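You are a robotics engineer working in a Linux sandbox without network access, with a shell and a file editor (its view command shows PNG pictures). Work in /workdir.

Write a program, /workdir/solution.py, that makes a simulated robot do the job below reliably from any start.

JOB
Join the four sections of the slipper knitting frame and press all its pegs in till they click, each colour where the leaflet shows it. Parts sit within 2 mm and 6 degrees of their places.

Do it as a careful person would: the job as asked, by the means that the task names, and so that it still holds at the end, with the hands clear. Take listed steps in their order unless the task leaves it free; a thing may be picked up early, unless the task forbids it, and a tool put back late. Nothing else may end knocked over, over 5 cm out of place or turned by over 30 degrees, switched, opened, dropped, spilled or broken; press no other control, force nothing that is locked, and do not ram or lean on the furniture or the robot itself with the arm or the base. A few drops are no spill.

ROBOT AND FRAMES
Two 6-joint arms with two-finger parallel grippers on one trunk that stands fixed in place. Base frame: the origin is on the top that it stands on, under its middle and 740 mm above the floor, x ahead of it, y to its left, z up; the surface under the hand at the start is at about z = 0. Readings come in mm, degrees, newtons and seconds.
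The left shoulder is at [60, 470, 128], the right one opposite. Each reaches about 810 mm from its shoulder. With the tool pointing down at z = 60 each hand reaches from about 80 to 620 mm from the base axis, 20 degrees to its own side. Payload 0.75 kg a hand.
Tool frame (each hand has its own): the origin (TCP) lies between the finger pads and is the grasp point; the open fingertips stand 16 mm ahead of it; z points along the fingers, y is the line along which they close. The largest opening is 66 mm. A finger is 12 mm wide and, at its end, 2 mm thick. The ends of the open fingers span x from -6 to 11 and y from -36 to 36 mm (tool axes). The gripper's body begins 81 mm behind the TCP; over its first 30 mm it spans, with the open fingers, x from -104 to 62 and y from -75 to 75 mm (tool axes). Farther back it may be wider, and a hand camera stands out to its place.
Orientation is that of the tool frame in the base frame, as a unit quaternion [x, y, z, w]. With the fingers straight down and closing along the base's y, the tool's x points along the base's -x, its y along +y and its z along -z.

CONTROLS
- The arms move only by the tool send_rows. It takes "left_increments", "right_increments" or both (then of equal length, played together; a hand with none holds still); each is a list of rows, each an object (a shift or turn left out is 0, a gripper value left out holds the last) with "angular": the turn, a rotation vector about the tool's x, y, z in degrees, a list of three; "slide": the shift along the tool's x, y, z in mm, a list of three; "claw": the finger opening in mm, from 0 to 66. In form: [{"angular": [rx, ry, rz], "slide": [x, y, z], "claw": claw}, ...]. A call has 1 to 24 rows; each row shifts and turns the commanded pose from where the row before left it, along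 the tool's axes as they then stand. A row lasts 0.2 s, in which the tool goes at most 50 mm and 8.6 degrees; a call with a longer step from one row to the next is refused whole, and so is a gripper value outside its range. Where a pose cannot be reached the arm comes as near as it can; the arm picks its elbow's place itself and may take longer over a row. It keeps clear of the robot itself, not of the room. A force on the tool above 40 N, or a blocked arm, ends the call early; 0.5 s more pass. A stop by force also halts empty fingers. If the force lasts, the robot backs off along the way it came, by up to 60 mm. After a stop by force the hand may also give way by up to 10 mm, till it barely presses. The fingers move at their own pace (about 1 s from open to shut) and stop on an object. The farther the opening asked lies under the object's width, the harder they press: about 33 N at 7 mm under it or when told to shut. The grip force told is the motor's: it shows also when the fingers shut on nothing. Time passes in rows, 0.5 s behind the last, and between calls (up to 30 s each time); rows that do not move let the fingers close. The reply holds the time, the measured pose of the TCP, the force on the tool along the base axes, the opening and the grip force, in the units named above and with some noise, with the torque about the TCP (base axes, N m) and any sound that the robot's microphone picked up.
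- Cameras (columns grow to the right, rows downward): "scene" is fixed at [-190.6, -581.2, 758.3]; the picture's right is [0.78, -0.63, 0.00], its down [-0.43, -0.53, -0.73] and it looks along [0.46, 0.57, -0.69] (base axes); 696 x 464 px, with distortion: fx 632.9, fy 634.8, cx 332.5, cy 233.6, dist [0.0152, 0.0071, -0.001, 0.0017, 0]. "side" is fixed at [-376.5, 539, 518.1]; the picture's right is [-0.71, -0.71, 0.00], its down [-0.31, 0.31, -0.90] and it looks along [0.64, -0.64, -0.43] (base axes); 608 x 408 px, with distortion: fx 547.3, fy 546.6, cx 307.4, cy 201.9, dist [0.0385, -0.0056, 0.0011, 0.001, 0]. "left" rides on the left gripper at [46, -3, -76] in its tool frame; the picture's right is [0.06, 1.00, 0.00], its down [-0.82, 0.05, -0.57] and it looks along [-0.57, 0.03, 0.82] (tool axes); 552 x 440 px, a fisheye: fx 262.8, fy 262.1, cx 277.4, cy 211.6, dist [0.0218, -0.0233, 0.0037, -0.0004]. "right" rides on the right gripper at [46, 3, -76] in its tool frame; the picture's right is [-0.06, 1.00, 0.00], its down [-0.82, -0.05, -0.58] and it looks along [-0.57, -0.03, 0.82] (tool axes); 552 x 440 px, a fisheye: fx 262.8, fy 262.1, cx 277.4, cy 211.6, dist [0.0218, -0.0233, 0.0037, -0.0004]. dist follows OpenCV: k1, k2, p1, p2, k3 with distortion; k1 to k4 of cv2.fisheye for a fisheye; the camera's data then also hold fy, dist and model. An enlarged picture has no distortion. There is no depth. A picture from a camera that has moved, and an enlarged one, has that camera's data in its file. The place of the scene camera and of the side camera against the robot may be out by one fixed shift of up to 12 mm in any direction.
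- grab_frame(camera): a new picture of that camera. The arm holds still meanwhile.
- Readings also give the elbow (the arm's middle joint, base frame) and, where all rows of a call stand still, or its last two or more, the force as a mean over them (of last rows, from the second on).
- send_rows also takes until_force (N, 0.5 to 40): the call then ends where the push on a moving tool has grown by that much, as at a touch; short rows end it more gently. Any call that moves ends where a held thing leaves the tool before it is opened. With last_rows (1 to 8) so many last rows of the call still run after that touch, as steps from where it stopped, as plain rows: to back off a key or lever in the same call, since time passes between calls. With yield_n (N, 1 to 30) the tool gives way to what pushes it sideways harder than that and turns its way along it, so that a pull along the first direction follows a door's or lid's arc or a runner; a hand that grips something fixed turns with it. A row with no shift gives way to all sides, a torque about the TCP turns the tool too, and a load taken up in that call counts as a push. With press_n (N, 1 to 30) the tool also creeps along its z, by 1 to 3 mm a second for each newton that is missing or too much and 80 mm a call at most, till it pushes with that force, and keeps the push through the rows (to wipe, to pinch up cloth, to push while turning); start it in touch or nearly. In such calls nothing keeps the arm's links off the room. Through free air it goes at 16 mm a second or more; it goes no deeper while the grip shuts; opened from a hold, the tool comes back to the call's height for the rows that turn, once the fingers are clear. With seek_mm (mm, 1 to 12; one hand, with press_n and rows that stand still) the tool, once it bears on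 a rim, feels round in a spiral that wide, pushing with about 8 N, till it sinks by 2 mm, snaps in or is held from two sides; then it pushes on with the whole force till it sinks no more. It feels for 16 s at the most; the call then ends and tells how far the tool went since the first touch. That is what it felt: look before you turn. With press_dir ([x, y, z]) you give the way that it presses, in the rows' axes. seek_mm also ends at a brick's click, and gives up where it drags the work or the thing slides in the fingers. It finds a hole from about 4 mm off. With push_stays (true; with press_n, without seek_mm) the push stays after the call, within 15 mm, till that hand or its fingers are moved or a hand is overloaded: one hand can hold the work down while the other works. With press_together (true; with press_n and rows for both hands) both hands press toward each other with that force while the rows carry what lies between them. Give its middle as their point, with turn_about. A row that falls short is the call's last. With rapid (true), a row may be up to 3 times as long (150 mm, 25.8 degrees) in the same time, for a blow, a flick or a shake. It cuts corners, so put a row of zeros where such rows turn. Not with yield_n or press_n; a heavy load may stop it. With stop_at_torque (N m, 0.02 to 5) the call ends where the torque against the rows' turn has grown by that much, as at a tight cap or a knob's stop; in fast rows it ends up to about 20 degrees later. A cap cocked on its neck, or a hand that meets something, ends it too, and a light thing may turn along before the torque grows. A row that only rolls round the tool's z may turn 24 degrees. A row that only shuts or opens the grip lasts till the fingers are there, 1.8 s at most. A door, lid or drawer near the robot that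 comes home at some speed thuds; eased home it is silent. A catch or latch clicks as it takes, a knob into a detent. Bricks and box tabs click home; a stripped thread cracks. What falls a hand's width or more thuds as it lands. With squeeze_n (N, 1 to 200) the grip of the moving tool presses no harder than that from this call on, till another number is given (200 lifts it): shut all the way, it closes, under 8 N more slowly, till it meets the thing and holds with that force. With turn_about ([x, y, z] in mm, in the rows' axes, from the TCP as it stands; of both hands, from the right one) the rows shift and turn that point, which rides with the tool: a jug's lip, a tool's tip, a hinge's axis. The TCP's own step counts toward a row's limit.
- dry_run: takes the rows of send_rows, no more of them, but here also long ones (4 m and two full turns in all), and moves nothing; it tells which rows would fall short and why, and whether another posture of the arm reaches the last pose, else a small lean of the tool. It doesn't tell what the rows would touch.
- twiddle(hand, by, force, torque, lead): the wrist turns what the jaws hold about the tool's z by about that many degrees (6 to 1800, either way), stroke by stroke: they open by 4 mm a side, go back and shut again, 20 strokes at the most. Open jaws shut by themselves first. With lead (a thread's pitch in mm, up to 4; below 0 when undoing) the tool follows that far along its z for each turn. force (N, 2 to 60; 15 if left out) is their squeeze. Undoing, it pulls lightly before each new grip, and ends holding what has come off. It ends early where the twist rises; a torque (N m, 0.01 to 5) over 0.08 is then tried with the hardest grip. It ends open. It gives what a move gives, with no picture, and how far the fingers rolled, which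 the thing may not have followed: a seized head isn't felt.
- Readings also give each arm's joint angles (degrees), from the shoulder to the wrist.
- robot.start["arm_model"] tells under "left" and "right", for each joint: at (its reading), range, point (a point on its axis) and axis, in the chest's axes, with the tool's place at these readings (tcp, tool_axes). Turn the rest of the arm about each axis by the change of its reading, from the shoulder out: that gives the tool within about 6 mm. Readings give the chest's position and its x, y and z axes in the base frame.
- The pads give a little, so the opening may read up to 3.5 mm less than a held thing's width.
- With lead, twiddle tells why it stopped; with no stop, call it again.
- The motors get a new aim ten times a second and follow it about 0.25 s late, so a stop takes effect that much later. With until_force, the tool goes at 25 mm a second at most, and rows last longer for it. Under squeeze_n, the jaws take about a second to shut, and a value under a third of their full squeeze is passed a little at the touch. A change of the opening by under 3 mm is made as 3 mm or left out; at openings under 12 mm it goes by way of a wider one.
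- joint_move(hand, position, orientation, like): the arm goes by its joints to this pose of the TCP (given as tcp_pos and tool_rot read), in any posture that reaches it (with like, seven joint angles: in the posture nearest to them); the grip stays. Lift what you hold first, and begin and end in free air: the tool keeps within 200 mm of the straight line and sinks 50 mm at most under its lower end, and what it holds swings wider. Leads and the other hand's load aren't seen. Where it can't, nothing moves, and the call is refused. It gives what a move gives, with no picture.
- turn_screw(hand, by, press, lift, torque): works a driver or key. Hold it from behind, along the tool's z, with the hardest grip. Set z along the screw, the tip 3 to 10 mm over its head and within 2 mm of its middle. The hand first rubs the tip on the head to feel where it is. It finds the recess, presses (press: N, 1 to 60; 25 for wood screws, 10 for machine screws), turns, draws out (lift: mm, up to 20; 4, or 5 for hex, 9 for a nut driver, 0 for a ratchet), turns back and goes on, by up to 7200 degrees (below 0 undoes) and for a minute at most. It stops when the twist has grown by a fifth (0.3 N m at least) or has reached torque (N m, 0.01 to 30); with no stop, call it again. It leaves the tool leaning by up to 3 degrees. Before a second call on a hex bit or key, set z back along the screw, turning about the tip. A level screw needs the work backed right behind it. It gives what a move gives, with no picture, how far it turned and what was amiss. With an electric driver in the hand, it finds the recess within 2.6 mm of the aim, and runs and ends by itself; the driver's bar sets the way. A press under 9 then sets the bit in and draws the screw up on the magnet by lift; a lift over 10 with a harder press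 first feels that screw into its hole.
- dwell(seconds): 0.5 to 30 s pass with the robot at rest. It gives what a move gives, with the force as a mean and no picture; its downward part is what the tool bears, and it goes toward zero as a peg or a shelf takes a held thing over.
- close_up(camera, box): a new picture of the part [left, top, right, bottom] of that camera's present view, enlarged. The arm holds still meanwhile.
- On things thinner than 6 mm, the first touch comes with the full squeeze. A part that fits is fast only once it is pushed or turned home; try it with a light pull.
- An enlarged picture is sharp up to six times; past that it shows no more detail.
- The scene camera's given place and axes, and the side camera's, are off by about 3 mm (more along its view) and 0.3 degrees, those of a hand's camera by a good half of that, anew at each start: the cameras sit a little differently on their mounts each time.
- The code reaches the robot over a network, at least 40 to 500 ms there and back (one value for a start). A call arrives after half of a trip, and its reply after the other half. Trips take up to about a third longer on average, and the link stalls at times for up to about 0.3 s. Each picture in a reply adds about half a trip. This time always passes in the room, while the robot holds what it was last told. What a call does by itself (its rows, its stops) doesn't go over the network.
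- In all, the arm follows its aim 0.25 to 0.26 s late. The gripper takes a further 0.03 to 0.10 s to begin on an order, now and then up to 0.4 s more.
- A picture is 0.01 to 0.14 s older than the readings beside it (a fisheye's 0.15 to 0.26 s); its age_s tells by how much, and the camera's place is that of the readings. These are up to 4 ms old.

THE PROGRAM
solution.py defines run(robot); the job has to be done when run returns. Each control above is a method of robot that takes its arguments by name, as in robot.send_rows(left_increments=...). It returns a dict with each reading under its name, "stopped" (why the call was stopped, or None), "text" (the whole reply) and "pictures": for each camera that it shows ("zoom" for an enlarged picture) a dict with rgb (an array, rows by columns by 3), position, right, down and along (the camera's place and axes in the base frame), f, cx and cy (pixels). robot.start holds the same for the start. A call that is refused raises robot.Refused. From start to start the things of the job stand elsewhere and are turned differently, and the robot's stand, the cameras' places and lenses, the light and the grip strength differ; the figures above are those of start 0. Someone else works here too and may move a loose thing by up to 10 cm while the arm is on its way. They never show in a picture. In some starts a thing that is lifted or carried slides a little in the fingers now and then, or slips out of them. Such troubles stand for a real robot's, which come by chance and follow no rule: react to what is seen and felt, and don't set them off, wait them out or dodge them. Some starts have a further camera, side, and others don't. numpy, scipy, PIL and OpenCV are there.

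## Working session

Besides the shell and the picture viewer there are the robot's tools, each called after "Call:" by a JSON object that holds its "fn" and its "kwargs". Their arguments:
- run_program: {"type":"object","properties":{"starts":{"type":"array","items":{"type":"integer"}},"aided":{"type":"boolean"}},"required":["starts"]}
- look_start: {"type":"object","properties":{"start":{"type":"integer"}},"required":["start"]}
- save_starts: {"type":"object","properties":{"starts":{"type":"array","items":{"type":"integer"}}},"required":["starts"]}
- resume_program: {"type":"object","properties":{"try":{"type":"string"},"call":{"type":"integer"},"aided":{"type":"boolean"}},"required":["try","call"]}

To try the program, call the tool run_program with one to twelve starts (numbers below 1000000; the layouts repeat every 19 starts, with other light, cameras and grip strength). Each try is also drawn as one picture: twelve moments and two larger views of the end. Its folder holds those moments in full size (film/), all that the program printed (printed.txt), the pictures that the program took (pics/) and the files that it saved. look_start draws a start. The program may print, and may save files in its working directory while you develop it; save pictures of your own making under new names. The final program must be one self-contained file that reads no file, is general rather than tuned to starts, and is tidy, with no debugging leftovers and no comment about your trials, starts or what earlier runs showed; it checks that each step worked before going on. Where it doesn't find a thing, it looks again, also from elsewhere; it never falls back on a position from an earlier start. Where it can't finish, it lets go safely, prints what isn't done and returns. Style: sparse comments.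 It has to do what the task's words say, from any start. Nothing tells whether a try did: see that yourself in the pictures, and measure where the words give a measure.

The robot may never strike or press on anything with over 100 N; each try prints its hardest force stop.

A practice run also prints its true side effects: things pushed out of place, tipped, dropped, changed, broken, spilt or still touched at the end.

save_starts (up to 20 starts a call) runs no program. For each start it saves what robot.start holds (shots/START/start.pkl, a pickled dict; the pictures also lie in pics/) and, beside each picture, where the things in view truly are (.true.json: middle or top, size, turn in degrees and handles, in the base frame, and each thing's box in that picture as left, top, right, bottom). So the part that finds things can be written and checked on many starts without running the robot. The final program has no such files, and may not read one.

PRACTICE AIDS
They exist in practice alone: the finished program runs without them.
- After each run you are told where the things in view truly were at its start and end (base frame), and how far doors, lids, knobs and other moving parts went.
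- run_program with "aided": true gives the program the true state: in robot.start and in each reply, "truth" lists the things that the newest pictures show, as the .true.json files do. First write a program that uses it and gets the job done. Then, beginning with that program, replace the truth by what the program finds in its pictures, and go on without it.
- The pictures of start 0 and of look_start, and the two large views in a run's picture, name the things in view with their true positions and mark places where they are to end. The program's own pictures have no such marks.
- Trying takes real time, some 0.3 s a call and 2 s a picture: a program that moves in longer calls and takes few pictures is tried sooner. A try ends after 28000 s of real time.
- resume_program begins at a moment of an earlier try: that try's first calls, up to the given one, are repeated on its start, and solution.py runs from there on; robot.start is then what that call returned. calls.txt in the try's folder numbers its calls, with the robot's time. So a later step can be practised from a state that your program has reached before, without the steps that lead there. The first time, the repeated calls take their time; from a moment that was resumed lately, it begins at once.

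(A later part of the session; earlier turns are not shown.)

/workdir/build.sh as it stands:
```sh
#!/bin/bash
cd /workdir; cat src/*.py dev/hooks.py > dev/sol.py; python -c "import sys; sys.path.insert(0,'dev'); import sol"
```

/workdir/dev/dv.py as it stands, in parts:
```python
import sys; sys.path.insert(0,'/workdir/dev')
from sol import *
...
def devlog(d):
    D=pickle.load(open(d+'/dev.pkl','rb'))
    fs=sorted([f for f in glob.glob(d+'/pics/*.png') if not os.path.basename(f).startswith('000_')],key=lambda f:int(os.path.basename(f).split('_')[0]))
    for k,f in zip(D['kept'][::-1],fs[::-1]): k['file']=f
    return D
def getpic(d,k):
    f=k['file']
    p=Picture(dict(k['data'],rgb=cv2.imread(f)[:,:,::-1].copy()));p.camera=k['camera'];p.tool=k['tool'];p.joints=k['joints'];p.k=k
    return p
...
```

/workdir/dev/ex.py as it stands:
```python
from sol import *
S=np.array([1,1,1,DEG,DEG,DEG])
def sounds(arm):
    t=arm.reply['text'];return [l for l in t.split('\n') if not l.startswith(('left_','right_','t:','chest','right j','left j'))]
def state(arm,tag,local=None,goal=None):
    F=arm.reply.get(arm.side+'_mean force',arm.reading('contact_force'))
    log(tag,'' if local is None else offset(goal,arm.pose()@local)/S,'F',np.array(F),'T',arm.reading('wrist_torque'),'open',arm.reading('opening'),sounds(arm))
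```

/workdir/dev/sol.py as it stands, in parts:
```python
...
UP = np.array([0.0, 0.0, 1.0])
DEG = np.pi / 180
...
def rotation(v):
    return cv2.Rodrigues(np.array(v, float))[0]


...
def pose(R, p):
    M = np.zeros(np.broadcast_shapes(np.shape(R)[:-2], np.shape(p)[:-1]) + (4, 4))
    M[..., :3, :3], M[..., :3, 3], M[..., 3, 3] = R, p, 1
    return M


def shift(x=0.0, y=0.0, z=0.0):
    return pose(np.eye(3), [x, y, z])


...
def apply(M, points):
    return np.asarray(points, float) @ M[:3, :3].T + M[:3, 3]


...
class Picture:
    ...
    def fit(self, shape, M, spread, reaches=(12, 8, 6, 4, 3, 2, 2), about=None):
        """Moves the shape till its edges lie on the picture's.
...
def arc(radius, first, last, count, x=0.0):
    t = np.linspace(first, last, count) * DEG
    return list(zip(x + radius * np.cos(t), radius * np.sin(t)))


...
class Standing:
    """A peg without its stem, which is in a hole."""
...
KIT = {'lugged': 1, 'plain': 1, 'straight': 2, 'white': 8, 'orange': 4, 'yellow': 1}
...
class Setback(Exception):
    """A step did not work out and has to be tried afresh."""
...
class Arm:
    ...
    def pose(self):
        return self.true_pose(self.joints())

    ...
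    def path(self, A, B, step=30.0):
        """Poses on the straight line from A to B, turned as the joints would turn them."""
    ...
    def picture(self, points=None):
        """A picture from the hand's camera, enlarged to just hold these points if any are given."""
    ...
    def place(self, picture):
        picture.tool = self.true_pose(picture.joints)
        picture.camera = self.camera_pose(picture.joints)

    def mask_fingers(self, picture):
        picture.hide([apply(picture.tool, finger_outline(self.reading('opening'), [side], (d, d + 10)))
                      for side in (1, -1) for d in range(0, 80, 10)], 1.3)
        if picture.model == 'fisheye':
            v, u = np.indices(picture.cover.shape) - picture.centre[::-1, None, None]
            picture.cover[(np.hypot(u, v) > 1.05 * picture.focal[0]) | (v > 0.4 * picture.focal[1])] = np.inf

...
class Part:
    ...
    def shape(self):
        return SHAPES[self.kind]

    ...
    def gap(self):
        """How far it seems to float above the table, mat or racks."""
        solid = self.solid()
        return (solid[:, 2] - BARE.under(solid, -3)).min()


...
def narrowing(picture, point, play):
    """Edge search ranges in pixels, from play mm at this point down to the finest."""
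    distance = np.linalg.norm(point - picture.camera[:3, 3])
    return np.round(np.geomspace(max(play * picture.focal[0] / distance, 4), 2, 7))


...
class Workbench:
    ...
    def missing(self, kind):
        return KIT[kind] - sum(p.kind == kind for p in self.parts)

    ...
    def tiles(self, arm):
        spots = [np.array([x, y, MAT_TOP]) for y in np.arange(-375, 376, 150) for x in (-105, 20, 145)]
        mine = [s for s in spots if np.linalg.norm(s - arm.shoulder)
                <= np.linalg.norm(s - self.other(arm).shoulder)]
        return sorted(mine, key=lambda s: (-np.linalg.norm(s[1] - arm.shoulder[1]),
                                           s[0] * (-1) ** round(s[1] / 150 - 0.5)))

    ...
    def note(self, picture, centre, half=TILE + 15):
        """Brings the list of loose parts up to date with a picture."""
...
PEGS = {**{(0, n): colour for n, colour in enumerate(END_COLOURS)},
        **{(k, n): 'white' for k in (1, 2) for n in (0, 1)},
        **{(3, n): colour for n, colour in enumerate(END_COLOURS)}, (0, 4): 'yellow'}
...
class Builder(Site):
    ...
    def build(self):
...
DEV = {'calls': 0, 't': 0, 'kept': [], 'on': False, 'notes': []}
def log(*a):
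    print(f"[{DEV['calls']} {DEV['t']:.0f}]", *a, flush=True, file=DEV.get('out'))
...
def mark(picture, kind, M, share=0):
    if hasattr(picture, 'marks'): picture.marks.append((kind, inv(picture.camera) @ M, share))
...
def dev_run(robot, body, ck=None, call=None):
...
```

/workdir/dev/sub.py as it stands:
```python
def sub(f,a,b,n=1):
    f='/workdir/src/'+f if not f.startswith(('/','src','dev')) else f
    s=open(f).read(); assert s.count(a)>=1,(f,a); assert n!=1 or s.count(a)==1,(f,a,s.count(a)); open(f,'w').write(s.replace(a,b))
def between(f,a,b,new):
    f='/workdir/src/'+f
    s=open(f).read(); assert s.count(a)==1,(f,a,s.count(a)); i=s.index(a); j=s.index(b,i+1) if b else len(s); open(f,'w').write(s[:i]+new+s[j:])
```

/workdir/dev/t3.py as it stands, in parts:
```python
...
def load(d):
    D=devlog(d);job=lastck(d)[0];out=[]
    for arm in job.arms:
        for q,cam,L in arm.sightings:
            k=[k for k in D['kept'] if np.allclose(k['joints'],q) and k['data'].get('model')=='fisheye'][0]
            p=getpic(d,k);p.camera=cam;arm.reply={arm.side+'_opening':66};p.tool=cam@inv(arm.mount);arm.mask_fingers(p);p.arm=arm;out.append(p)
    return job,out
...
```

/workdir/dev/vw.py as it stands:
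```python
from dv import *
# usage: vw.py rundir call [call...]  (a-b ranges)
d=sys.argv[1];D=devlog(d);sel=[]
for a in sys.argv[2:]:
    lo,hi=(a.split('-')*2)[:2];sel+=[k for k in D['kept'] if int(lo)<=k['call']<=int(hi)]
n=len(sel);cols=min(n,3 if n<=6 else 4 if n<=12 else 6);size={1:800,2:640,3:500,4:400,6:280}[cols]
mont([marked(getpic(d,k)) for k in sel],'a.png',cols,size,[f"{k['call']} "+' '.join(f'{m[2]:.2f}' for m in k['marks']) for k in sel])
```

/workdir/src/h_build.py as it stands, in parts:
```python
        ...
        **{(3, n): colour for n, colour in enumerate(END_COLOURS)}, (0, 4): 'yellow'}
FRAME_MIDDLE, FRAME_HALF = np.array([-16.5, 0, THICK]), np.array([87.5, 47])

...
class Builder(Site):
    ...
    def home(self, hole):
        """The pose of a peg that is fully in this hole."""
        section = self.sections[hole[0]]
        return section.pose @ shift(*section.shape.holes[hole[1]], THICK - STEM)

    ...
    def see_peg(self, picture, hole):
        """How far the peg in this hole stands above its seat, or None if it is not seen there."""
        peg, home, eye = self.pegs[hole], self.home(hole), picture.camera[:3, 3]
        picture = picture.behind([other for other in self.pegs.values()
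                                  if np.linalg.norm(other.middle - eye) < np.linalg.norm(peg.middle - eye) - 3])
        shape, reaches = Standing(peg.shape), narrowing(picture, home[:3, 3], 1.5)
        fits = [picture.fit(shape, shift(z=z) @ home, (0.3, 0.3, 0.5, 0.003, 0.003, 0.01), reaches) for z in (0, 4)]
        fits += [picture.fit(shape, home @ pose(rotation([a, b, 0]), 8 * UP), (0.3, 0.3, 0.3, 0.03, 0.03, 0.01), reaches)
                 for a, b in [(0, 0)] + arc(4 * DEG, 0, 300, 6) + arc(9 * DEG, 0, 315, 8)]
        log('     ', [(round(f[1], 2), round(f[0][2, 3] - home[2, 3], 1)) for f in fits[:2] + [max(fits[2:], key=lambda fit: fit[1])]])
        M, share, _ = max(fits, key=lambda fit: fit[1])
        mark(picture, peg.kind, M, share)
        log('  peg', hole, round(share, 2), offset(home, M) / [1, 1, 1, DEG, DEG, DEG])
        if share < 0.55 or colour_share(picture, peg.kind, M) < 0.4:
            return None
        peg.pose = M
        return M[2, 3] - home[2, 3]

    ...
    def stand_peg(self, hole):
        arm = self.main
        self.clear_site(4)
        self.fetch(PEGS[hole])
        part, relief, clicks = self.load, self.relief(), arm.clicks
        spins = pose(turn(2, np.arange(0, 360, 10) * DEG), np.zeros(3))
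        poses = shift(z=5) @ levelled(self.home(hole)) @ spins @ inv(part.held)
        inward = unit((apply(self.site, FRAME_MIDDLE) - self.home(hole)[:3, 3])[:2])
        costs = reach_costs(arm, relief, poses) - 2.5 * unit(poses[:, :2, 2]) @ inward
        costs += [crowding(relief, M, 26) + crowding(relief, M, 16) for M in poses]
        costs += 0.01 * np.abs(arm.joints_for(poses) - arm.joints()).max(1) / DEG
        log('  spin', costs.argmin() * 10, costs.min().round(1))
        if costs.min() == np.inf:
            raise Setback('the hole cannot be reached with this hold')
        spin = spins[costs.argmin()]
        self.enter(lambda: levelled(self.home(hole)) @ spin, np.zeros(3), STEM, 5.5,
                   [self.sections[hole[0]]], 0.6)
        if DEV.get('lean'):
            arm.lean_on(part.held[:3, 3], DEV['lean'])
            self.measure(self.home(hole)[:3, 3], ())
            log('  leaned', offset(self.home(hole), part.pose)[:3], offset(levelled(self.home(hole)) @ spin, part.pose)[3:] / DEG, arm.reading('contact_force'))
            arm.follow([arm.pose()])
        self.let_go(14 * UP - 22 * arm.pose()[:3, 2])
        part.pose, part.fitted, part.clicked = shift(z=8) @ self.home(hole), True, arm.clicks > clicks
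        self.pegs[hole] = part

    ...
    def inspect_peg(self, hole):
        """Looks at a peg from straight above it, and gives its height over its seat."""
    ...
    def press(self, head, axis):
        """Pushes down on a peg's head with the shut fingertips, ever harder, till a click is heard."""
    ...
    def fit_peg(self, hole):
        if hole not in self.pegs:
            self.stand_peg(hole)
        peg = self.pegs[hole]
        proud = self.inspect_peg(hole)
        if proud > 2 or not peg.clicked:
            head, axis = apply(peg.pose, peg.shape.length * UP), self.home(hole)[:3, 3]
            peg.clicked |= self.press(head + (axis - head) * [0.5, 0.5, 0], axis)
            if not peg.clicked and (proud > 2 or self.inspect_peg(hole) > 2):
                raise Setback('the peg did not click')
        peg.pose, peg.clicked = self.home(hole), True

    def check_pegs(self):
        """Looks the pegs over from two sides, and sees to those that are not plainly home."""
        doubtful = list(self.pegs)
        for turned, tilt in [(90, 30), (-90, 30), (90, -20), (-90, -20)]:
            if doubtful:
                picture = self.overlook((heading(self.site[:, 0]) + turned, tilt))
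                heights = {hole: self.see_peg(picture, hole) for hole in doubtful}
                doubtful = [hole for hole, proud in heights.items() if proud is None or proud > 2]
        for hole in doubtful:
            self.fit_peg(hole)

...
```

```bash
cd /workdir; PYTHONPATH=dev python - <<'EOF'
from sub import *
H='h_build.py'
between(H,"        shape, reaches = Standing","        mark(picture, peg.kind",'''        leans = [(0, 0)] + arc(4 * DEG, 0, 300, 6) + arc(9 * DEG, 0, 315, 8)
        guesses = [home, shift(z=4) @ home] + [home @ pose(rotation([a, b, 0]), 8 * UP) for a, b in leans]
        M, share, _ = max((picture.fit(Standing(peg.shape), guess, (0.4, 0.4, 3, 0.03, 0.03, 0.01),
                                       narrowing(picture, home[:3, 3], 1.5)) for guess in guesses),
                          key=lambda fit: fit[1])
''')
sub(H,"FRAME_MIDDLE, FRAME_HALF =","STANDS_PROUD, SEEMS_HOME = 8.0, 4.5\nFRAME_MIDDLE, FRAME_HALF =")
sub(H,"pose(rotation([a, b, 0]), 8 * UP) for a, b in leans]","pose(rotation([a, b, 0]), STANDS_PROUD * UP)\n                                               for a, b in leans]")
sub(H,"shift(z=8) @ self.home(hole), True","shift(z=STANDS_PROUD) @ self.home(hole), True")
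between(H,"        if proud > 2 or not peg.clicked:","        peg.pose, peg.clicked = self.home",'''        if proud > SEEMS_HOME or not peg.clicked:
            head = apply(peg.pose, peg.shape.length * UP)
            upright = apply(self.home(hole), (peg.shape.length + min(proud, STANDS_PROUD)) * UP)
            peg.clicked |= self.press(upright + (head - upright) * [0.5, 0.5, 0], upright)
            if not peg.clicked and (proud > SEEMS_HOME or self.inspect_peg(hole) > SEEMS_HOME):
                raise Setback('the peg did not click')
''')
sub(H,"proud is None or proud > 2]","proud is None or proud > SEEMS_HOME]")
EOF
./build.sh; cd dev; cat > t16.py <<'EOF'
from dv import *
import time
# survey again on recorded pictures
for d,ck in [('../runs/016_start8',94),('../runs/016_start0',96)]:
    D=devlog(d);job,_,_=pickle.load(open(f'{d}/ck_{ck:04d}.pkl','rb'));job.load=None
    old=job.parts;job.parts=[];t=time.time();n=0
    for arm in job.arms:
        ks=[k for k in D['kept'] if k['call']<=ck and k['side']==arm.side and k['data'].get('model')!='fisheye']
        for k,spot in zip(ks,job.tiles(arm)):
            p=getpic(d,k);arm.place(p);arm.reply=dict(arm.reply,**{arm.side+'_opening':66});arm.mask_fingers(p);job.note(p,spot);n+=1
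    print(n,time.time()-t,{kind: job.missing(kind) for kind in KIT})
    for p in job.parts:
        o=min(old,key=lambda o:np.linalg.norm(o.middle-p.middle));print(p.kind,p.middle,round(p.share,2),round(p.gap(),1),'|',o.kind,(o.middle-p.middle),round(o.share,2))
EOF
python t16.py
```

```text
18 26.8995943069458 {'lugged': 0, 'plain': 0, 'straight': 0, 'white': 0, 'orange': 0, 'yellow': 0}
white [-86.99  27.56  15.43] 0.98 1.2 | white [0. 0. 0.] 0.98
plain [-15.27  70.75  17.41] 0.95 0.3 | plain [0. 0. 0.] 0.95
white [ 89.01 106.67  14.98] 1.0 0.7 | white [0. 0. 0.] 1.0
white [125.29 281.27  12.08] 0.82 1.9 | white [ 0.01 -0.01  0.05] 0.82
lugged [-122.91  189.78   15.58] 0.93 -0.7 | lugged [0.   0.   0.01] 0.92
white [ 27.87 323.94  13.11] 0.9 0.3 | white [-0.01  0.01  0.08] 0.9
orange [ 73.34 287.22  14.6 ] 0.92 0.5 | orange [0. 0. 0.] 0.92
yellow [  36.71 -101.63   15.24] 1.0 0.9 | yellow [0. 0. 0.] 1.0
white [102.41 -66.98  15.31] 0.99 1.2 | white [0. 0. 0.] 0.99
white [105.14   4.88  14.44] 0.95 0.4 | white [-0. -0.  0.] 0.95
straight [-75.9  -23.88  15.85] 0.93 -1.6 | straight [0. 0. 0.] 0.93
straight [ -85.08 -119.33   15.98] 0.87 -1.5 | straight [0. 0. 0.] 0.87
orange [  10.26 -211.16   15.55] 0.99 1.4 | orange [0. 0. 0.] 0.99
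orange [  33.04 -176.99   15.37] 0.99 1.2 | orange [-0.    0.   -0.03] 0.98
white [  19.33 -144.33   15.92] 0.97 1.6 | white [0. 0. 0.] 0.97
white [  53.49 -373.22    5.24] 0.87 -0.8 | white [0. 0. 0.] 0.87
orange [ -58.12 -303.92   14.97] 0.99 0.8 | orange [-0. -0.  0.] 0.99
18 27.011535167694092 {'lugged': 0, 'plain': 0, 'straight': 0, 'white': 0, 'orange': 0, 'yellow': 0}
white [27.87 70.77 14.17] 1.0 0.2 | white [0. 0. 0.] 1.0
straight [-62.06  73.41  13.97] 0.9 -3.1 | straight [0. 0. 0.] 0.9
white [129.65 224.53   9.46] 0.9 -0.7 | white [ 0.    0.   -0.02] 0.9
white [ 33.68 224.9   14.2 ] 1.0 0.1 | white [0. 0. 0.] 1.0
white [ 98.61 134.73  13.1 ] 0.99 -1.1 | white [0. 0. 0.] 0.99
white [-42.53 242.24  14.06] 1.0 -0.1 | white [0. 0. 0.] 1.0
plain [-127.26  201.77   14.31] 0.91 -1.1 | plain [0.   0.   0.02] 0.91
yellow [ 84.88 -77.4   12.47] 1.0 -1.6 | yellow [ 0.27 -0.46  3.23] 0.92
orange [68.75 17.86 13.17] 0.98 -1.3 | orange [0. 0. 0.] 0.98
white [ 40.35 -15.97  13.61] 0.96 -0.5 | white [0. 0. 0.] 0.96
white [-33.62  -8.99  13.3 ] 1.0 -0.9 | white [0. 0. 0.] 1.0
orange [  -7.66 -103.87   12.02] 1.0 -2.8 | orange [0. 0. 0.] 1.0
lugged [-122.69  -76.82   16.48] 0.92 0.0 | lugged [ 0.   -0.    0.01] 0.92
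straight [ -88.15 -266.38   14.98] 0.96 -2.2 | straight [0. 0. 0.] 0.96
white [ 189.01 -289.85    4.29] 0.94 -2.0 | white [0. 0. 0.] 0.94
orange [  29.51 -319.05   13.3 ] 1.0 -0.8 | orange [ 0.  0. -0.] 1.0
orange [  20.45 -280.77   13.39] 1.0 -0.7 | orange [0. 0. 0.] 1.0
```

```bash
cd /workdir; cat > solution.py <<'EOF'
import sys; sys.path.insert(0,'/workdir/dev')
from ex import *
def body(robot,job):
    job=job or Builder(robot)
    fit=job.fit_peg
    def fit_peg(hole):
        n=list(PEGS).index(hole); DEV['lean']=[0,8][n%2]; DEV['gain']=[0,0.7][n//2%2]; log('variant',DEV['lean'],DEV['gain'])
        fit(hole)
    Builder.fit_peg_=Builder.fit_peg
    def patched(self,hole):
        n=list(PEGS).index(hole); DEV['lean']=[0,8][n%2]; DEV['gain']=[0,0.7][n//2%2]; log('variant',DEV['lean'],DEV['gain'])
        self.fit_peg_(hole)
    Builder.fit_peg=patched
    job.build()
def run(robot): dev_run(robot,body)
EOF
```

```text
(no output)
```

Call:
{"fn": "run_program", "kwargs": {"starts": [0,8,1,2]}}

```text
start 0: the program ran to its end; ended at 1783 s after 1007 calls; force stops 0; side effects: slipper board is still touched; picture: runs/017_start0/film.png
truly, at the start (base frame, mm): lugged frame end middle [157.0, -76.0, 17.0], turned 80.0 degrees; plain frame end middle [153.0, 195.0, 16.0], turned 105.0 degrees; straight frame section middle [192.0, -271.0, 17.0], turned -38.0 degrees; straight frame section middle [219.0, 68.0, 17.0], turned -124.0 degrees; orange frame peg middle [268.0, -109.0, 14.0], turned -90.0 degrees; white frame peg middle [380.0, 131.0, 14.0], turned 126.0 degrees; white frame peg middle [246.0, -16.0, 14.0], turned -147.0 degrees; orange frame peg middle [298.0, -285.0, 14.0], turned -93.0 degrees; white frame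 peg middle [315.0, 217.0, 14.0], turned -162.0 degrees; white frame peg middle [412.0, 218.0, 9.0], turned 66.0 degrees; orange frame peg middle [346.0, 12.0, 14.0], turned 122.0 degrees; white frame peg middle [238.0, 234.0, 14.0], turned -166.0 degrees; white frame peg middle [309.0, 67.0, 14.0], turned 147.0 degrees; orange frame peg middle [312.0, -324.0, 14.0], turned -98.0 degrees; white frame peg middle [321.0, -19.0, 14.0], turned 131.0 degrees; white frame peg middle [469.0, -297.0, 6.0], turned 113.0 degrees
truly, at the end (base frame, mm): lugged frame end middle [196.0, 272.0, 17.0], turned 90.0 degrees; plain frame end middle [194.0, 165.0, 17.0], turned -90.0 degrees; straight frame section middle [231.0, 212.0, 17.0], turned 89.0 degrees; straight frame section middle [159.0, 213.0, 17.0], turned 89.0 degrees; orange frame peg middle [162.0, 254.0, 38.0], turned 168.0 degrees; white frame peg middle [159.0, 226.0, 38.0], turned -166.0 degrees; white frame peg middle [231.0, 225.0, 38.0], turned -12.0 degrees; orange frame peg middle [228.0, 171.0, 38.0], turned 7.0 degrees; white frame peg middle [208.0, 151.0, 38.0], turned -88.0 degrees; white frame peg middle [159.0, 200.0, 38.0], turned -47.0 degrees; orange frame peg middle [229.0, 254.0, 38.0], turned 45.0 degrees; white frame peg middle [210.0, 274.0, 38.0], turned 58.0 degrees; white frame peg middle [182.0, 274.0, 39.0], turned -173.0 degrees; orange frame peg middle [161.0, 171.0, 38.0], turned -122.0 degrees; white frame peg middle [231.0, 200.0, 38.0], turned 54.0 degrees; white frame peg middle [180.0, 151.0, 38.0], turned -96.0 degrees
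ABORT too many setbacks
real 2164 calls 1007 t 1783.1

start 8: the program ran to its end; ended at 882 s after 395 calls; force stops 1, the hardest at 42 N; side effects: none; picture: runs/017_start8/film.png
truly, at the start (base frame, mm): lugged frame end middle [106.0, 229.0, 16.0], turned -95.0 degrees; plain frame end middle [215.0, 117.0, 17.0], turned -101.0 degrees; straight frame section middle [144.0, -75.0, 17.0], turned 146.0 degrees; straight frame section middle [153.0, 21.0, 17.0], turned 170.0 degrees; orange frame peg middle [306.0, 331.0, 14.0], turned 88.0 degrees; white frame peg middle [251.0, -98.0, 14.0], turned 96.0 degrees; white frame peg middle [334.0, 53.0, 14.0], turned -155.0 degrees; orange frame peg middle [237.0, -166.0, 14.0], turned 96.0 degrees; white frame peg middle [332.0, -19.0, 14.0], turned -171.0 degrees; white frame peg middle [354.0, 328.0, 11.0], turned -43.0 degrees; orange frame peg middle [170.0, -261.0, 14.0], turned 165.0 degrees; white frame peg middle [259.0, 371.0, 13.0], turned -14.0 degrees; white frame peg middle [319.0, 154.0, 14.0], turned -175.0 degrees; orange frame peg middle [260.0, -130.0, 14.0], turned -135.0 degrees; white frame peg middle [141.0, 71.0, 14.0], turned 124.0 degrees; white frame peg middle [285.0, -327.0, 6.0], turned -175.0 degrees
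truly, at the end (base frame, mm): lugged frame end middle [197.0, -21.0, 17.0], turned -58.0 degrees; plain frame end middle [204.0, 234.0, 17.0], turned 93.0 degrees; straight frame section middle [170.0, 185.0, 17.0], turned 92.0 degrees; straight frame section middle [242.0, 189.0, 17.0], turned 93.0 degrees; orange frame peg middle [306.0, 331.0, 14.0], turned 88.0 degrees; white frame peg middle [251.0, -98.0, 14.0], turned 96.0 degrees; white frame peg middle [334.0, 53.0, 14.0], turned -155.0 degrees; orange frame peg middle [237.0, -166.0, 14.0], turned 96.0 degrees; white frame peg middle [332.0, -19.0, 14.0], turned -171.0 degrees; white frame peg middle [354.0, 328.0, 11.0], turned -43.0 degrees; orange frame peg middle [171.0, -261.0, 14.0], turned 165.0 degrees; white frame peg middle [259.0, 371.0, 13.0], turned -13.0 degrees; white frame peg middle [319.0, 154.0, 14.0], turned -175.0 degrees; orange frame peg middle [261.0, -130.0, 14.0], turned -135.0 degrees; white frame peg middle [141.0, 70.0, 14.0], turned 124.0 degrees; white frame peg middle [285.0, -327.0, 6.0], turned -175.0 degrees
ABORT too many setbacks
real 846 calls 395 t 881.1

start 1: the program ran to its end; ended at 1914 s after 1078 calls; force stops 0; side effects: none; picture: runs/017_start1/film.png
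truly, at the start (base frame, mm): lugged frame end middle [257.0, 161.0, 17.0], turned 87.0 degrees; plain frame end middle [409.0, 284.0, 16.0], turned 152.0 degrees; straight frame section middle [220.0, 19.0, 17.0], turned -105.0 degrees; straight frame section middle [199.0, -278.0, 17.0], turned 111.0 degrees; orange frame peg middle [267.0, -11.0, 14.0], turned 43.0 degrees; white frame peg middle [140.0, -162.0, 6.0], turned 174.0 degrees; white frame peg middle [305.0, 13.0, 14.0], turned 90.0 degrees; orange frame peg middle [417.0, -180.0, 9.0], turned -64.0 degrees; white frame peg middle [227.0, -53.0, 14.0], turned -32.0 degrees; white frame peg middle [337.0, 15.0, 14.0], turned -25.0 degrees; orange frame peg middle [105.0, 77.0, 6.0], turned 178.0 degrees; white frame peg middle [198.0, 266.0, 14.0], turned 93.0 degrees; white frame peg middle [415.0, -125.0, 6.0], turned 10.0 degrees; orange frame peg middle [387.0, -273.0, 14.0], turned 14.0 degrees; white frame peg middle [209.0, -126.0, 14.0], turned 120.0 degrees; white frame peg middle [442.0, -299.0, 6.0], turned 169.0 degrees
truly, at the end (base frame, mm): lugged frame end middle [245.0, 261.0, 17.0], turned 79.0 degrees; plain frame end middle [223.0, 154.0, 17.0], turned -102.0 degrees; straight frame section middle [198.0, 209.0, 17.0], turned 79.0 degrees; straight frame section middle [268.0, 194.0, 17.0], turned -101.0 degrees; orange frame peg middle [209.0, 249.0, 38.0], turned 129.0 degrees; white frame peg middle [266.0, 181.0, 38.0], turned 118.0 degrees; white frame peg middle [232.0, 265.0, 38.0], turned 173.0 degrees; orange frame peg middle [257.0, 153.0, 38.0], turned 6.0 degrees; white frame peg middle [271.0, 207.0, 38.0], turned -37.0 degrees; white frame peg middle [195.0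, 196.0, 38.0], turned -149.0 degrees; orange frame peg middle [274.0, 236.0, 38.0], turned -88.0 degrees; white frame peg middle [259.0, 259.0, 38.0], turned 73.0 degrees; white frame peg middle [234.0, 138.0, 38.0], turned 153.0 degrees; orange frame peg middle [192.0, 167.0, 38.0], turned -137.0 degrees; white frame peg middle [200.0, 221.0, 38.0], turned 164.0 degrees; white frame peg middle [207.0, 144.0, 38.0], turned -136.0 degrees
real 2298 calls 1078 t 1913.7

start 2: the program ran to its end; ended at 1379 s after 828 calls; force stops 0; side effects: slipper peg9 is still touched; picture: runs/017_start2/film.png
truly, at the start (base frame, mm): lugged frame end middle [248.0, 69.0, 17.0], turned -109.0 degrees; plain frame end middle [225.0, 317.0, 17.0], turned -109.0 degrees; straight frame section middle [208.0, -231.0, 17.0], turned -144.0 degrees; straight frame section middle [170.0, -53.0, 17.0], turned 138.0 degrees; orange frame peg middle [308.0, 226.0, 14.0], turned -122.0 degrees; white frame peg middle [227.0, 388.0, 14.0], turned -73.0 degrees; white frame peg middle [389.0, 303.0, 14.0], turned 96.0 degrees; orange frame peg middle [441.0, -107.0, 6.0], turned -33.0 degrees; white frame peg middle [382.0, 245.0, 14.0], turned 112.0 degrees; white frame peg middle [314.0, 140.0, 14.0], turned -108.0 degrees; orange frame peg middle [196.0, 198.0, 14.0], turned 128.0 degrees; white frame peg middle [303.0, 367.0, 14.0], turned 122.0 degrees; white frame peg middle [385.0, 22.0, 14.0], turned -121.0 degrees; orange frame peg middle [293.0, -138.0, 14.0], turned 180.0 degrees; white frame peg middle [212.0, 231.0, 14.0], turned 69.0 degrees; white frame peg middle [377.0, -272.0, 6.0], turned 144.0 degrees
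truly, at the end (base frame, mm): lugged frame end middle [220.0, 237.0, 17.0], turned 87.0 degrees; plain frame end middle [213.0, 128.0, 17.0], turned -93.0 degrees; straight frame section middle [252.0, 175.0, 17.0], turned 86.0 degrees; straight frame section middle [180.0, 178.0, 17.0], turned 86.0 degrees; orange frame peg middle [186.0, 220.0, 38.0], turned 141.0 degrees; white frame peg middle [179.0, 165.0, 38.0], turned -178.0 degrees; white frame peg middle [231.0, 154.0, 14.0], turned 173.0 degrees; orange frame peg middle [441.0, -107.0, 6.0], turned -33.0 degrees; white frame peg middle [181.0, 191.0, 38.0], turned -174.0 degrees; white frame peg middle [251.0, 162.0, 38.0], turned -35.0 degrees; orange frame peg middle [252.0, 217.0, 38.0], turned 23.0 degrees; white frame peg middle [206.0, 239.0, 38.0], turned -176.0 degrees; white frame peg middle [384.0, 22.0, 14.0], turned 159.0 degrees; orange frame peg middle [181.0, 137.0, 51.0], turned -156.0 degrees; white frame peg middle [234.0, 237.0, 38.0], turned 82.0 degrees; white frame peg middle [253.0, 188.0, 38.0], turned -47.0 degrees
ABORT too many setbacks
real 1542 calls 828 t 1379.1
```

```bash
cd /workdir; for s in 0 8 1 2; do echo "== $s"; grep "SETBACK\|seek\|gone\|missing\|'lugged'\|site\|DONE" runs/017_start$s/log.txt | cut -c1-170; done
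```

```text
== 0
[96 194] {'lugged': 0, 'plain': 0, 'straight': 0, 'white': 0, 'orange': 0, 'yellow': 0}
[96 194] site left [-42.  231.5] 90.0 cost 12.0
[518 910] SETBACK the white part would not go in
[652 1138] seek white [-44.99 226.92  47.58]
[666 1173] SETBACK the peg does not stand in its hole
[671 1183] seek white [ 25.14 219.76  15.43]
[673 1189] SETBACK the white part was not where it had been
[678 1198] seek white [ 25.36 218.3   12.23]
[680 1203] SETBACK the white part was not where it had been
[725 1285] SETBACK the white part has shifted
[992 1752] SETBACK the fingers came down on something
[1007 1783] SETBACK the fingers came down on something
== 8
[94 206] {'lugged': 0, 'plain': 0, 'straight': 0, 'white': 0, 'orange': 0, 'yellow': 0}
[94 206] site left [-26.  171.5] 90.0 cost 6.16
[98 231] seek plain [-15.27  70.71  17.44]
[106 249] SETBACK the plain part was not where it had been
[113 263] SETBACK stopped in row 3 (left hand): the force on the tool passed its limit at 42 N (the readings are from after the stop); the commanded pose is now the mea
[118 273] seek plain [-122.31  194.69   16.52]
[132 308] SETBACK the plain part was not where it had been
[142 328] SETBACK the lugged part sits badly in the fingers
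[309 641] SETBACK no plain part is to be seen
[347 752]    gone white [ 194.33 -190.31    6.78]
[353 767] SETBACK no plain part is to be seen
[395 881] SETBACK no plain part is to be seen
== 1
[96 195] {'lugged': 0, 'plain': 0, 'straight': 0, 'white': 0, 'orange': 0, 'yellow': 0}
[96 195] site left [-42.  221.5] 90.0 cost 6.0
[776 1348] SETBACK the orange part would not go in
[1078 1914] DONE
== 2
[97 191] {'lugged': 1, 'plain': -1, 'straight': 0, 'white': 0, 'orange': 0, 'yellow': 0}
[97 191] site left [-58.  101.5] 90.0 cost 20.112325070915283
[108 223] SETBACK the fingers came down on something
[149 288] SETBACK the fingers came down on something
[161 310] SETBACK the fingers came down on something
[172 325] SETBACK the fingers came down on something
[229 434] SETBACK no lugged part is to be seen
[558 941] seek white [-99.53  88.95  47.12]
[558 941] SETBACK the peg does not stand in its hole
[828 1379] SETBACK the orange part would not go in
```

View /workdir/runs/017_start1/film.png

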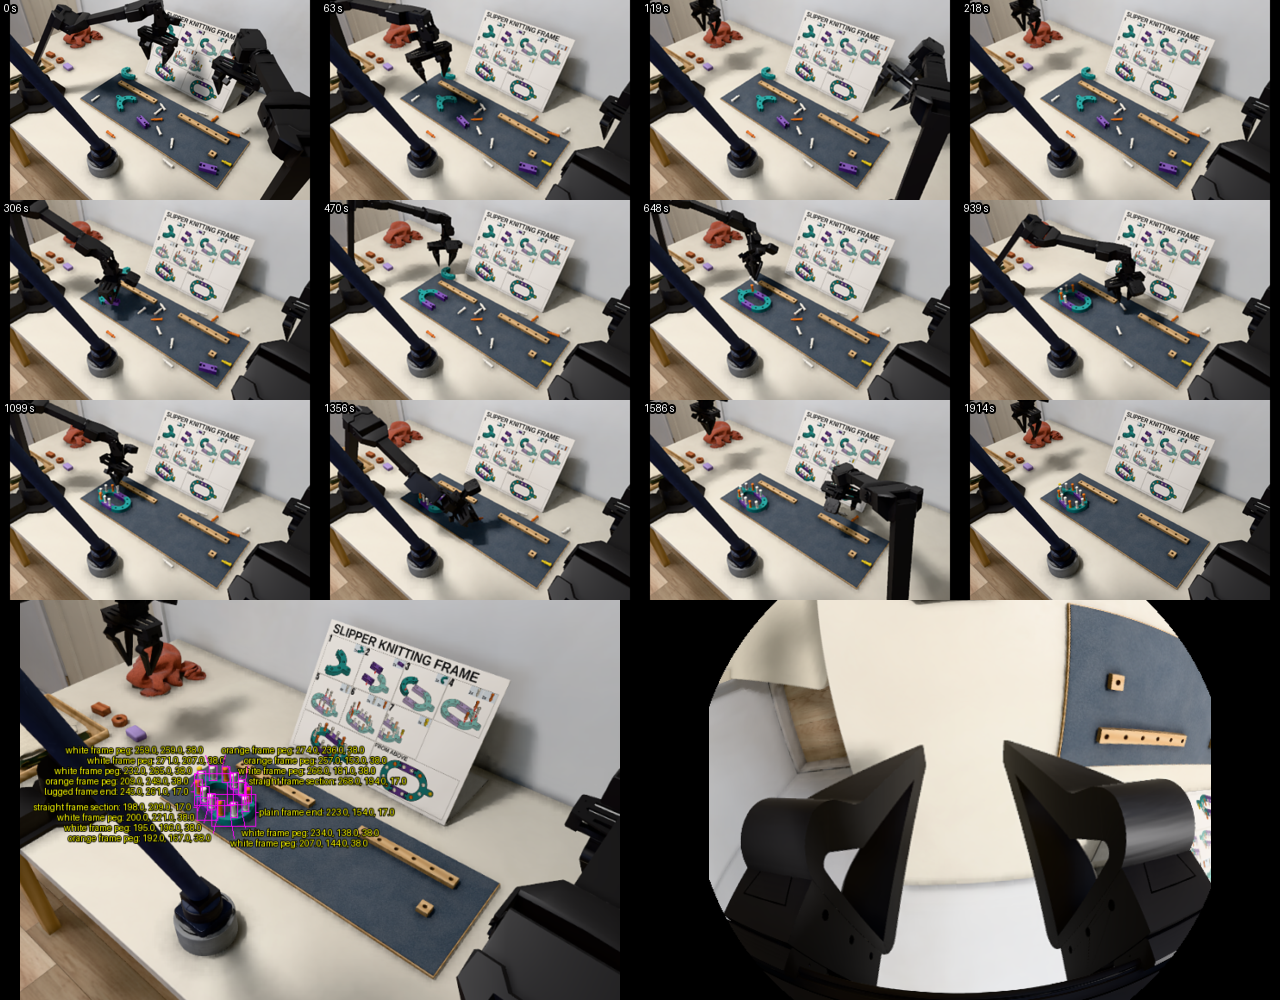

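```bash
cd /workdir; cat > dev/lg.sh <<'EOF'
#!/bin/bash
# lg.sh run start from to [exclude regex]
grep -v "  mat " /workdir/runs/$(printf %03d $1)_start$2/log.txt | awk -F'[][ ]' -v a=$3 -v b=$4 '$2>=a && $2<=b' | sed 's/np.float64//g; s/array//g; s/  */ /g' | grep -v "${5:-XXXX}" | cut -c1-170
EOF
chmod +x dev/lg.sh; dev/lg.sh 17 8 94 175; echo; dev/lg.sh 17 2 97 235; cd dev;  python vw.py ../runs/017_start8 95-142
```

```text
[94 206] calibrated right [-2.58 1.29 0.31 0.06 -0.24 0.11 0.1 0.57 0.13 -1.39 -0.35 4.19 0. -0. -0.01 -0.11 0.09 0.13 0.63 1.52 1.49 -0.03 0.01 0.02] [0.28 0.52 0.3 0.22
[94 206] == checkpoint 
[94 206] {'lugged': 0, 'plain': 0, 'straight': 0, 'white': 0, 'orange': 0, 'yellow': 0}
[94 206] site left [-26. 171.5] 90.0 cost 6.16
[94 206] STEP add_section (0,)
[94 206] take plain [-15.27 70.71 17.44] left cost 0.7 37.5 0
[98 231] refit plain [((0.0), (0.4), ([ 1.66, -3.07, 0.13]))]
[98 231] seek plain [-15.27 70.71 17.44]
[106 249] SETBACK the plain part was not where it had been
[106 249] STEP add_section (0,)
[106 249] take plain [-122.65 194.68 15.77] left cost 6.9 37.5 0
[108 254] refit plain [((0.86), (-0.6), ([0.34, 0.01, 0.75]))]
[113 263] SETBACK stopped in row 3 (left hand): the force on the tool passed its limit at 42 N (the readings are from after the stop); the commanded pose is now the mea
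[114 265] STEP add_section (0,)
[114 265] take plain [-122.31 194.69 16.52] left cost 8.6 37.5 0
[118 273] refit plain [((0.12), (2.2), ([-0.84, -3.6 , 5.05]))]
[118 273] seek plain [-122.31 194.69 16.52]
[132 308] SETBACK the plain part was not where it had been
[132 308] STEP add_section (0,)
[132 308] take lugged [-124.78 181.25 15.77] left cost 2.2 37.5 0
[135 317] refit lugged [((0.91), (-0.5), ([1.42, 1.27, 0.68]))]
[139 325] at grasp [-0.05 -0.23 -0.46] [-0.7 -2.3 -1.9]
[141 328] opening 23.2 32.9
[142 328] in hand lugged 0.23 [ 1.24 3.2 0.25 -2.1 -0.2 -2.06]
[142 328] SETBACK the lugged part sits badly in the fingers
[146 340] down [-1.6 -1.54 7.91] [-0.5 1.3 11.7]
[150 345] refit lugged [((0.86), (-0.3), ([ 1.88, 0.93, -0.03]))]
[150 345] STEP add_section (0,)
[150 345] take lugged [24.36 1.84 17.39] left cost 2.2 37.5 0
[154 353] refit lugged [((0.73), (-0.7), ([-0.12, -2.07, -0.51]))]
[158 362] at grasp [ 0.55 -0.56 -0.87] [-0.7 1.8 0.1]
[160 365] opening 21.7 32.8
[161 365] in hand lugged 0.68 [ 1.24 -1.18 -0.19 -0.67 -0.1 -0.14]
[164 375] in hand lugged 0.69 [ 0.62 0.2 -3.35 0.75 -2.66 -0.48]
[166 380] down [-0.64 -1.27 1.15] [ 0.3 -1.2 -1.2]
[171 384] refit lugged [((0.7), (-0.4), ([-0.61, -0.96, -0.15]))]
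[173 389] frame 0.68 [-0.27 0.35 0.69 -0.02 0.2 -0.02]
[173 389] lugged 0.68 [ 0. 0. 0. 0. -0. 0.]
[173 389] joined []
[173 389] == checkpoint 
[173 389] STEP add_section (1,)
[173 389] take straight [ -85. -119.49 16.15] left cost 0.0 36.3 0
[175 393] refit straight [((0.89), (-0.7), ([-0.53, -0.66, 0.78]))]

[97 191] calibrated right [-5.03 10.54 -1.22 0.17 -0.01 0.66 0.37 0.27 -0.08 -3.25 -1.37 0.4 0. 0.01 -0.14 -0.14 0.69 -0.08 -0.26 0.83 0.9 -0.09 0.15 0.11] [1.51 0.59 0.5
[97 191] == checkpoint 
[97 191] {'lugged': 1, 'plain': -1, 'straight': 0, 'white': 0, 'orange': 0, 'yellow': 0}
[97 191] site left [-58. 101.5] 90.0 cost 20.112325070915283
[97 191] STEP add_section (0,)
[97 191] take plain [-28.25 -16.57 15.58] left cost 0.4 37.5 0
[100 211] refit plain [((0.89), (-1.0), ([ 0.29, -0.74, 0.76]))]
[108 223] at grasp [ 2.38 -5.65 13.45] [-3.3 4.6 20.3]
[108 223] SETBACK the fingers came down on something
[109 225] STEP add_section (0,)
[109 225] take white [-68.87 134.46 12.68] left cost 2.2 26.2 0
[111 231] refit white [((0.98), (0.2), ([-0.99, -0.63, 1.57]))]
[114 236] at grasp [ 0.36 -0.4 -0.89] [ 1.2 -1.6 -0.4]
[116 239] opening 7.8 33.0
[117 239] in hand white 0.97 [-1.11 -0.17 0.22 -0.07 0.24 0.06]
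[120 246] in hand white 0.96 [ 0.01 -0.05 -0.06 -0.55 -0.06 -0.22]
[122 250] down [0.09 0.34 0.23] [ 0.5 0.1 -0.8]
[126 253] refit white [((0.98), (-0.4), ([-0.7 , 1.01, -0.25]))]
[126 253] take orange [-83.56 101.47 13.71] left cost 2.3 26.2 0
[128 258] refit orange [((0.99), (-0.2), ([ 0.04, -1.38, 0.2 ]))]
[130 262] at grasp [-0.02 0.31 0.2 ] [ 0.3 1.3 -0.3]
[132 264] opening 7.8 33.2
[133 264] in hand orange 0.98 [-0.28 -0.21 0.3 0.06 -0.03 0.14]
[135 269] in hand orange 0.95 [ 0.04 0.13 -0.1 0.43 -0.19 -0.15]
[137 272] down [ 0.64 0.35 -0.45] [-1.6 2.8 -0.4]
[141 276] refit orange [((0.98), (-0.7), ([-0.76, 1.13, -0.66]))]
[141 276] take plain [-27.95 -17.31 16.33] left cost 2.6 37.5 0
[143 279] refit plain [((0.89), (-1.3), ([-0.24, -0.71, 0.05]))]
[149 288] at grasp [ 2.75 -5.53 13.16] [-1.9 5.5 19.7]
[149 288] SETBACK the fingers came down on something
[150 290] STEP add_section (0,)
[150 290] take plain [-28.19 -18.03 16.38] left cost 2.9 37.5 0
[153 298] refit plain [((0.9), (-1.0), ([ 2.2 , -0.51, -0.2 ]))]
[161 310] at grasp [ 1.9 -5.6 13.6] [-1.6 3.5 21.8]
[161 310] SETBACK the fingers came down on something
[162 312] STEP add_section (0,)
[162 312] take plain [-26. -18.54 16.18] left cost 1.8 37.5 0
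[164 314] refit plain [((0.9), (-0.7), ([ 0.55, -1.73, 0.25]))]
[172 325] at grasp [ 2.38 -4.87 13.4 ] [-1.9 4.5 20.6]
[172 325] SETBACK the fingers came down on something
[173 327] STEP add_section (0,)
[173 327] take plain [-25.45 -20.26 16.43] left cost 6.5 37.5 0
[176 334] refit plain [((0.87), (-1.6), ([ 0.26, -1.69, -0.32]))]
[181 342] at grasp [-0.75 -0.45 0.3 ] [ 1.6 -1.1 -0.8]
[183 345] opening 22.3 32.6
[184 345] in hand plain 0.79 [ 0.23 -1.13 0.28 -0.13 -0.03 2.13]
[186 347] in hand plain 0.81 [ 0.01 -0. -0.07 0.06 0.01 0.05]
[188 351] down [ 1.16 -0.03 -0.27] [ 0.5 -2.1 0.9]
[192 355] refit plain [((0.88), (-1.8), ([-0.28, -0.02, -1.13]))]
[229 434] SETBACK no lugged part is to be seen
[229 434] STEP add_section (0,)
```

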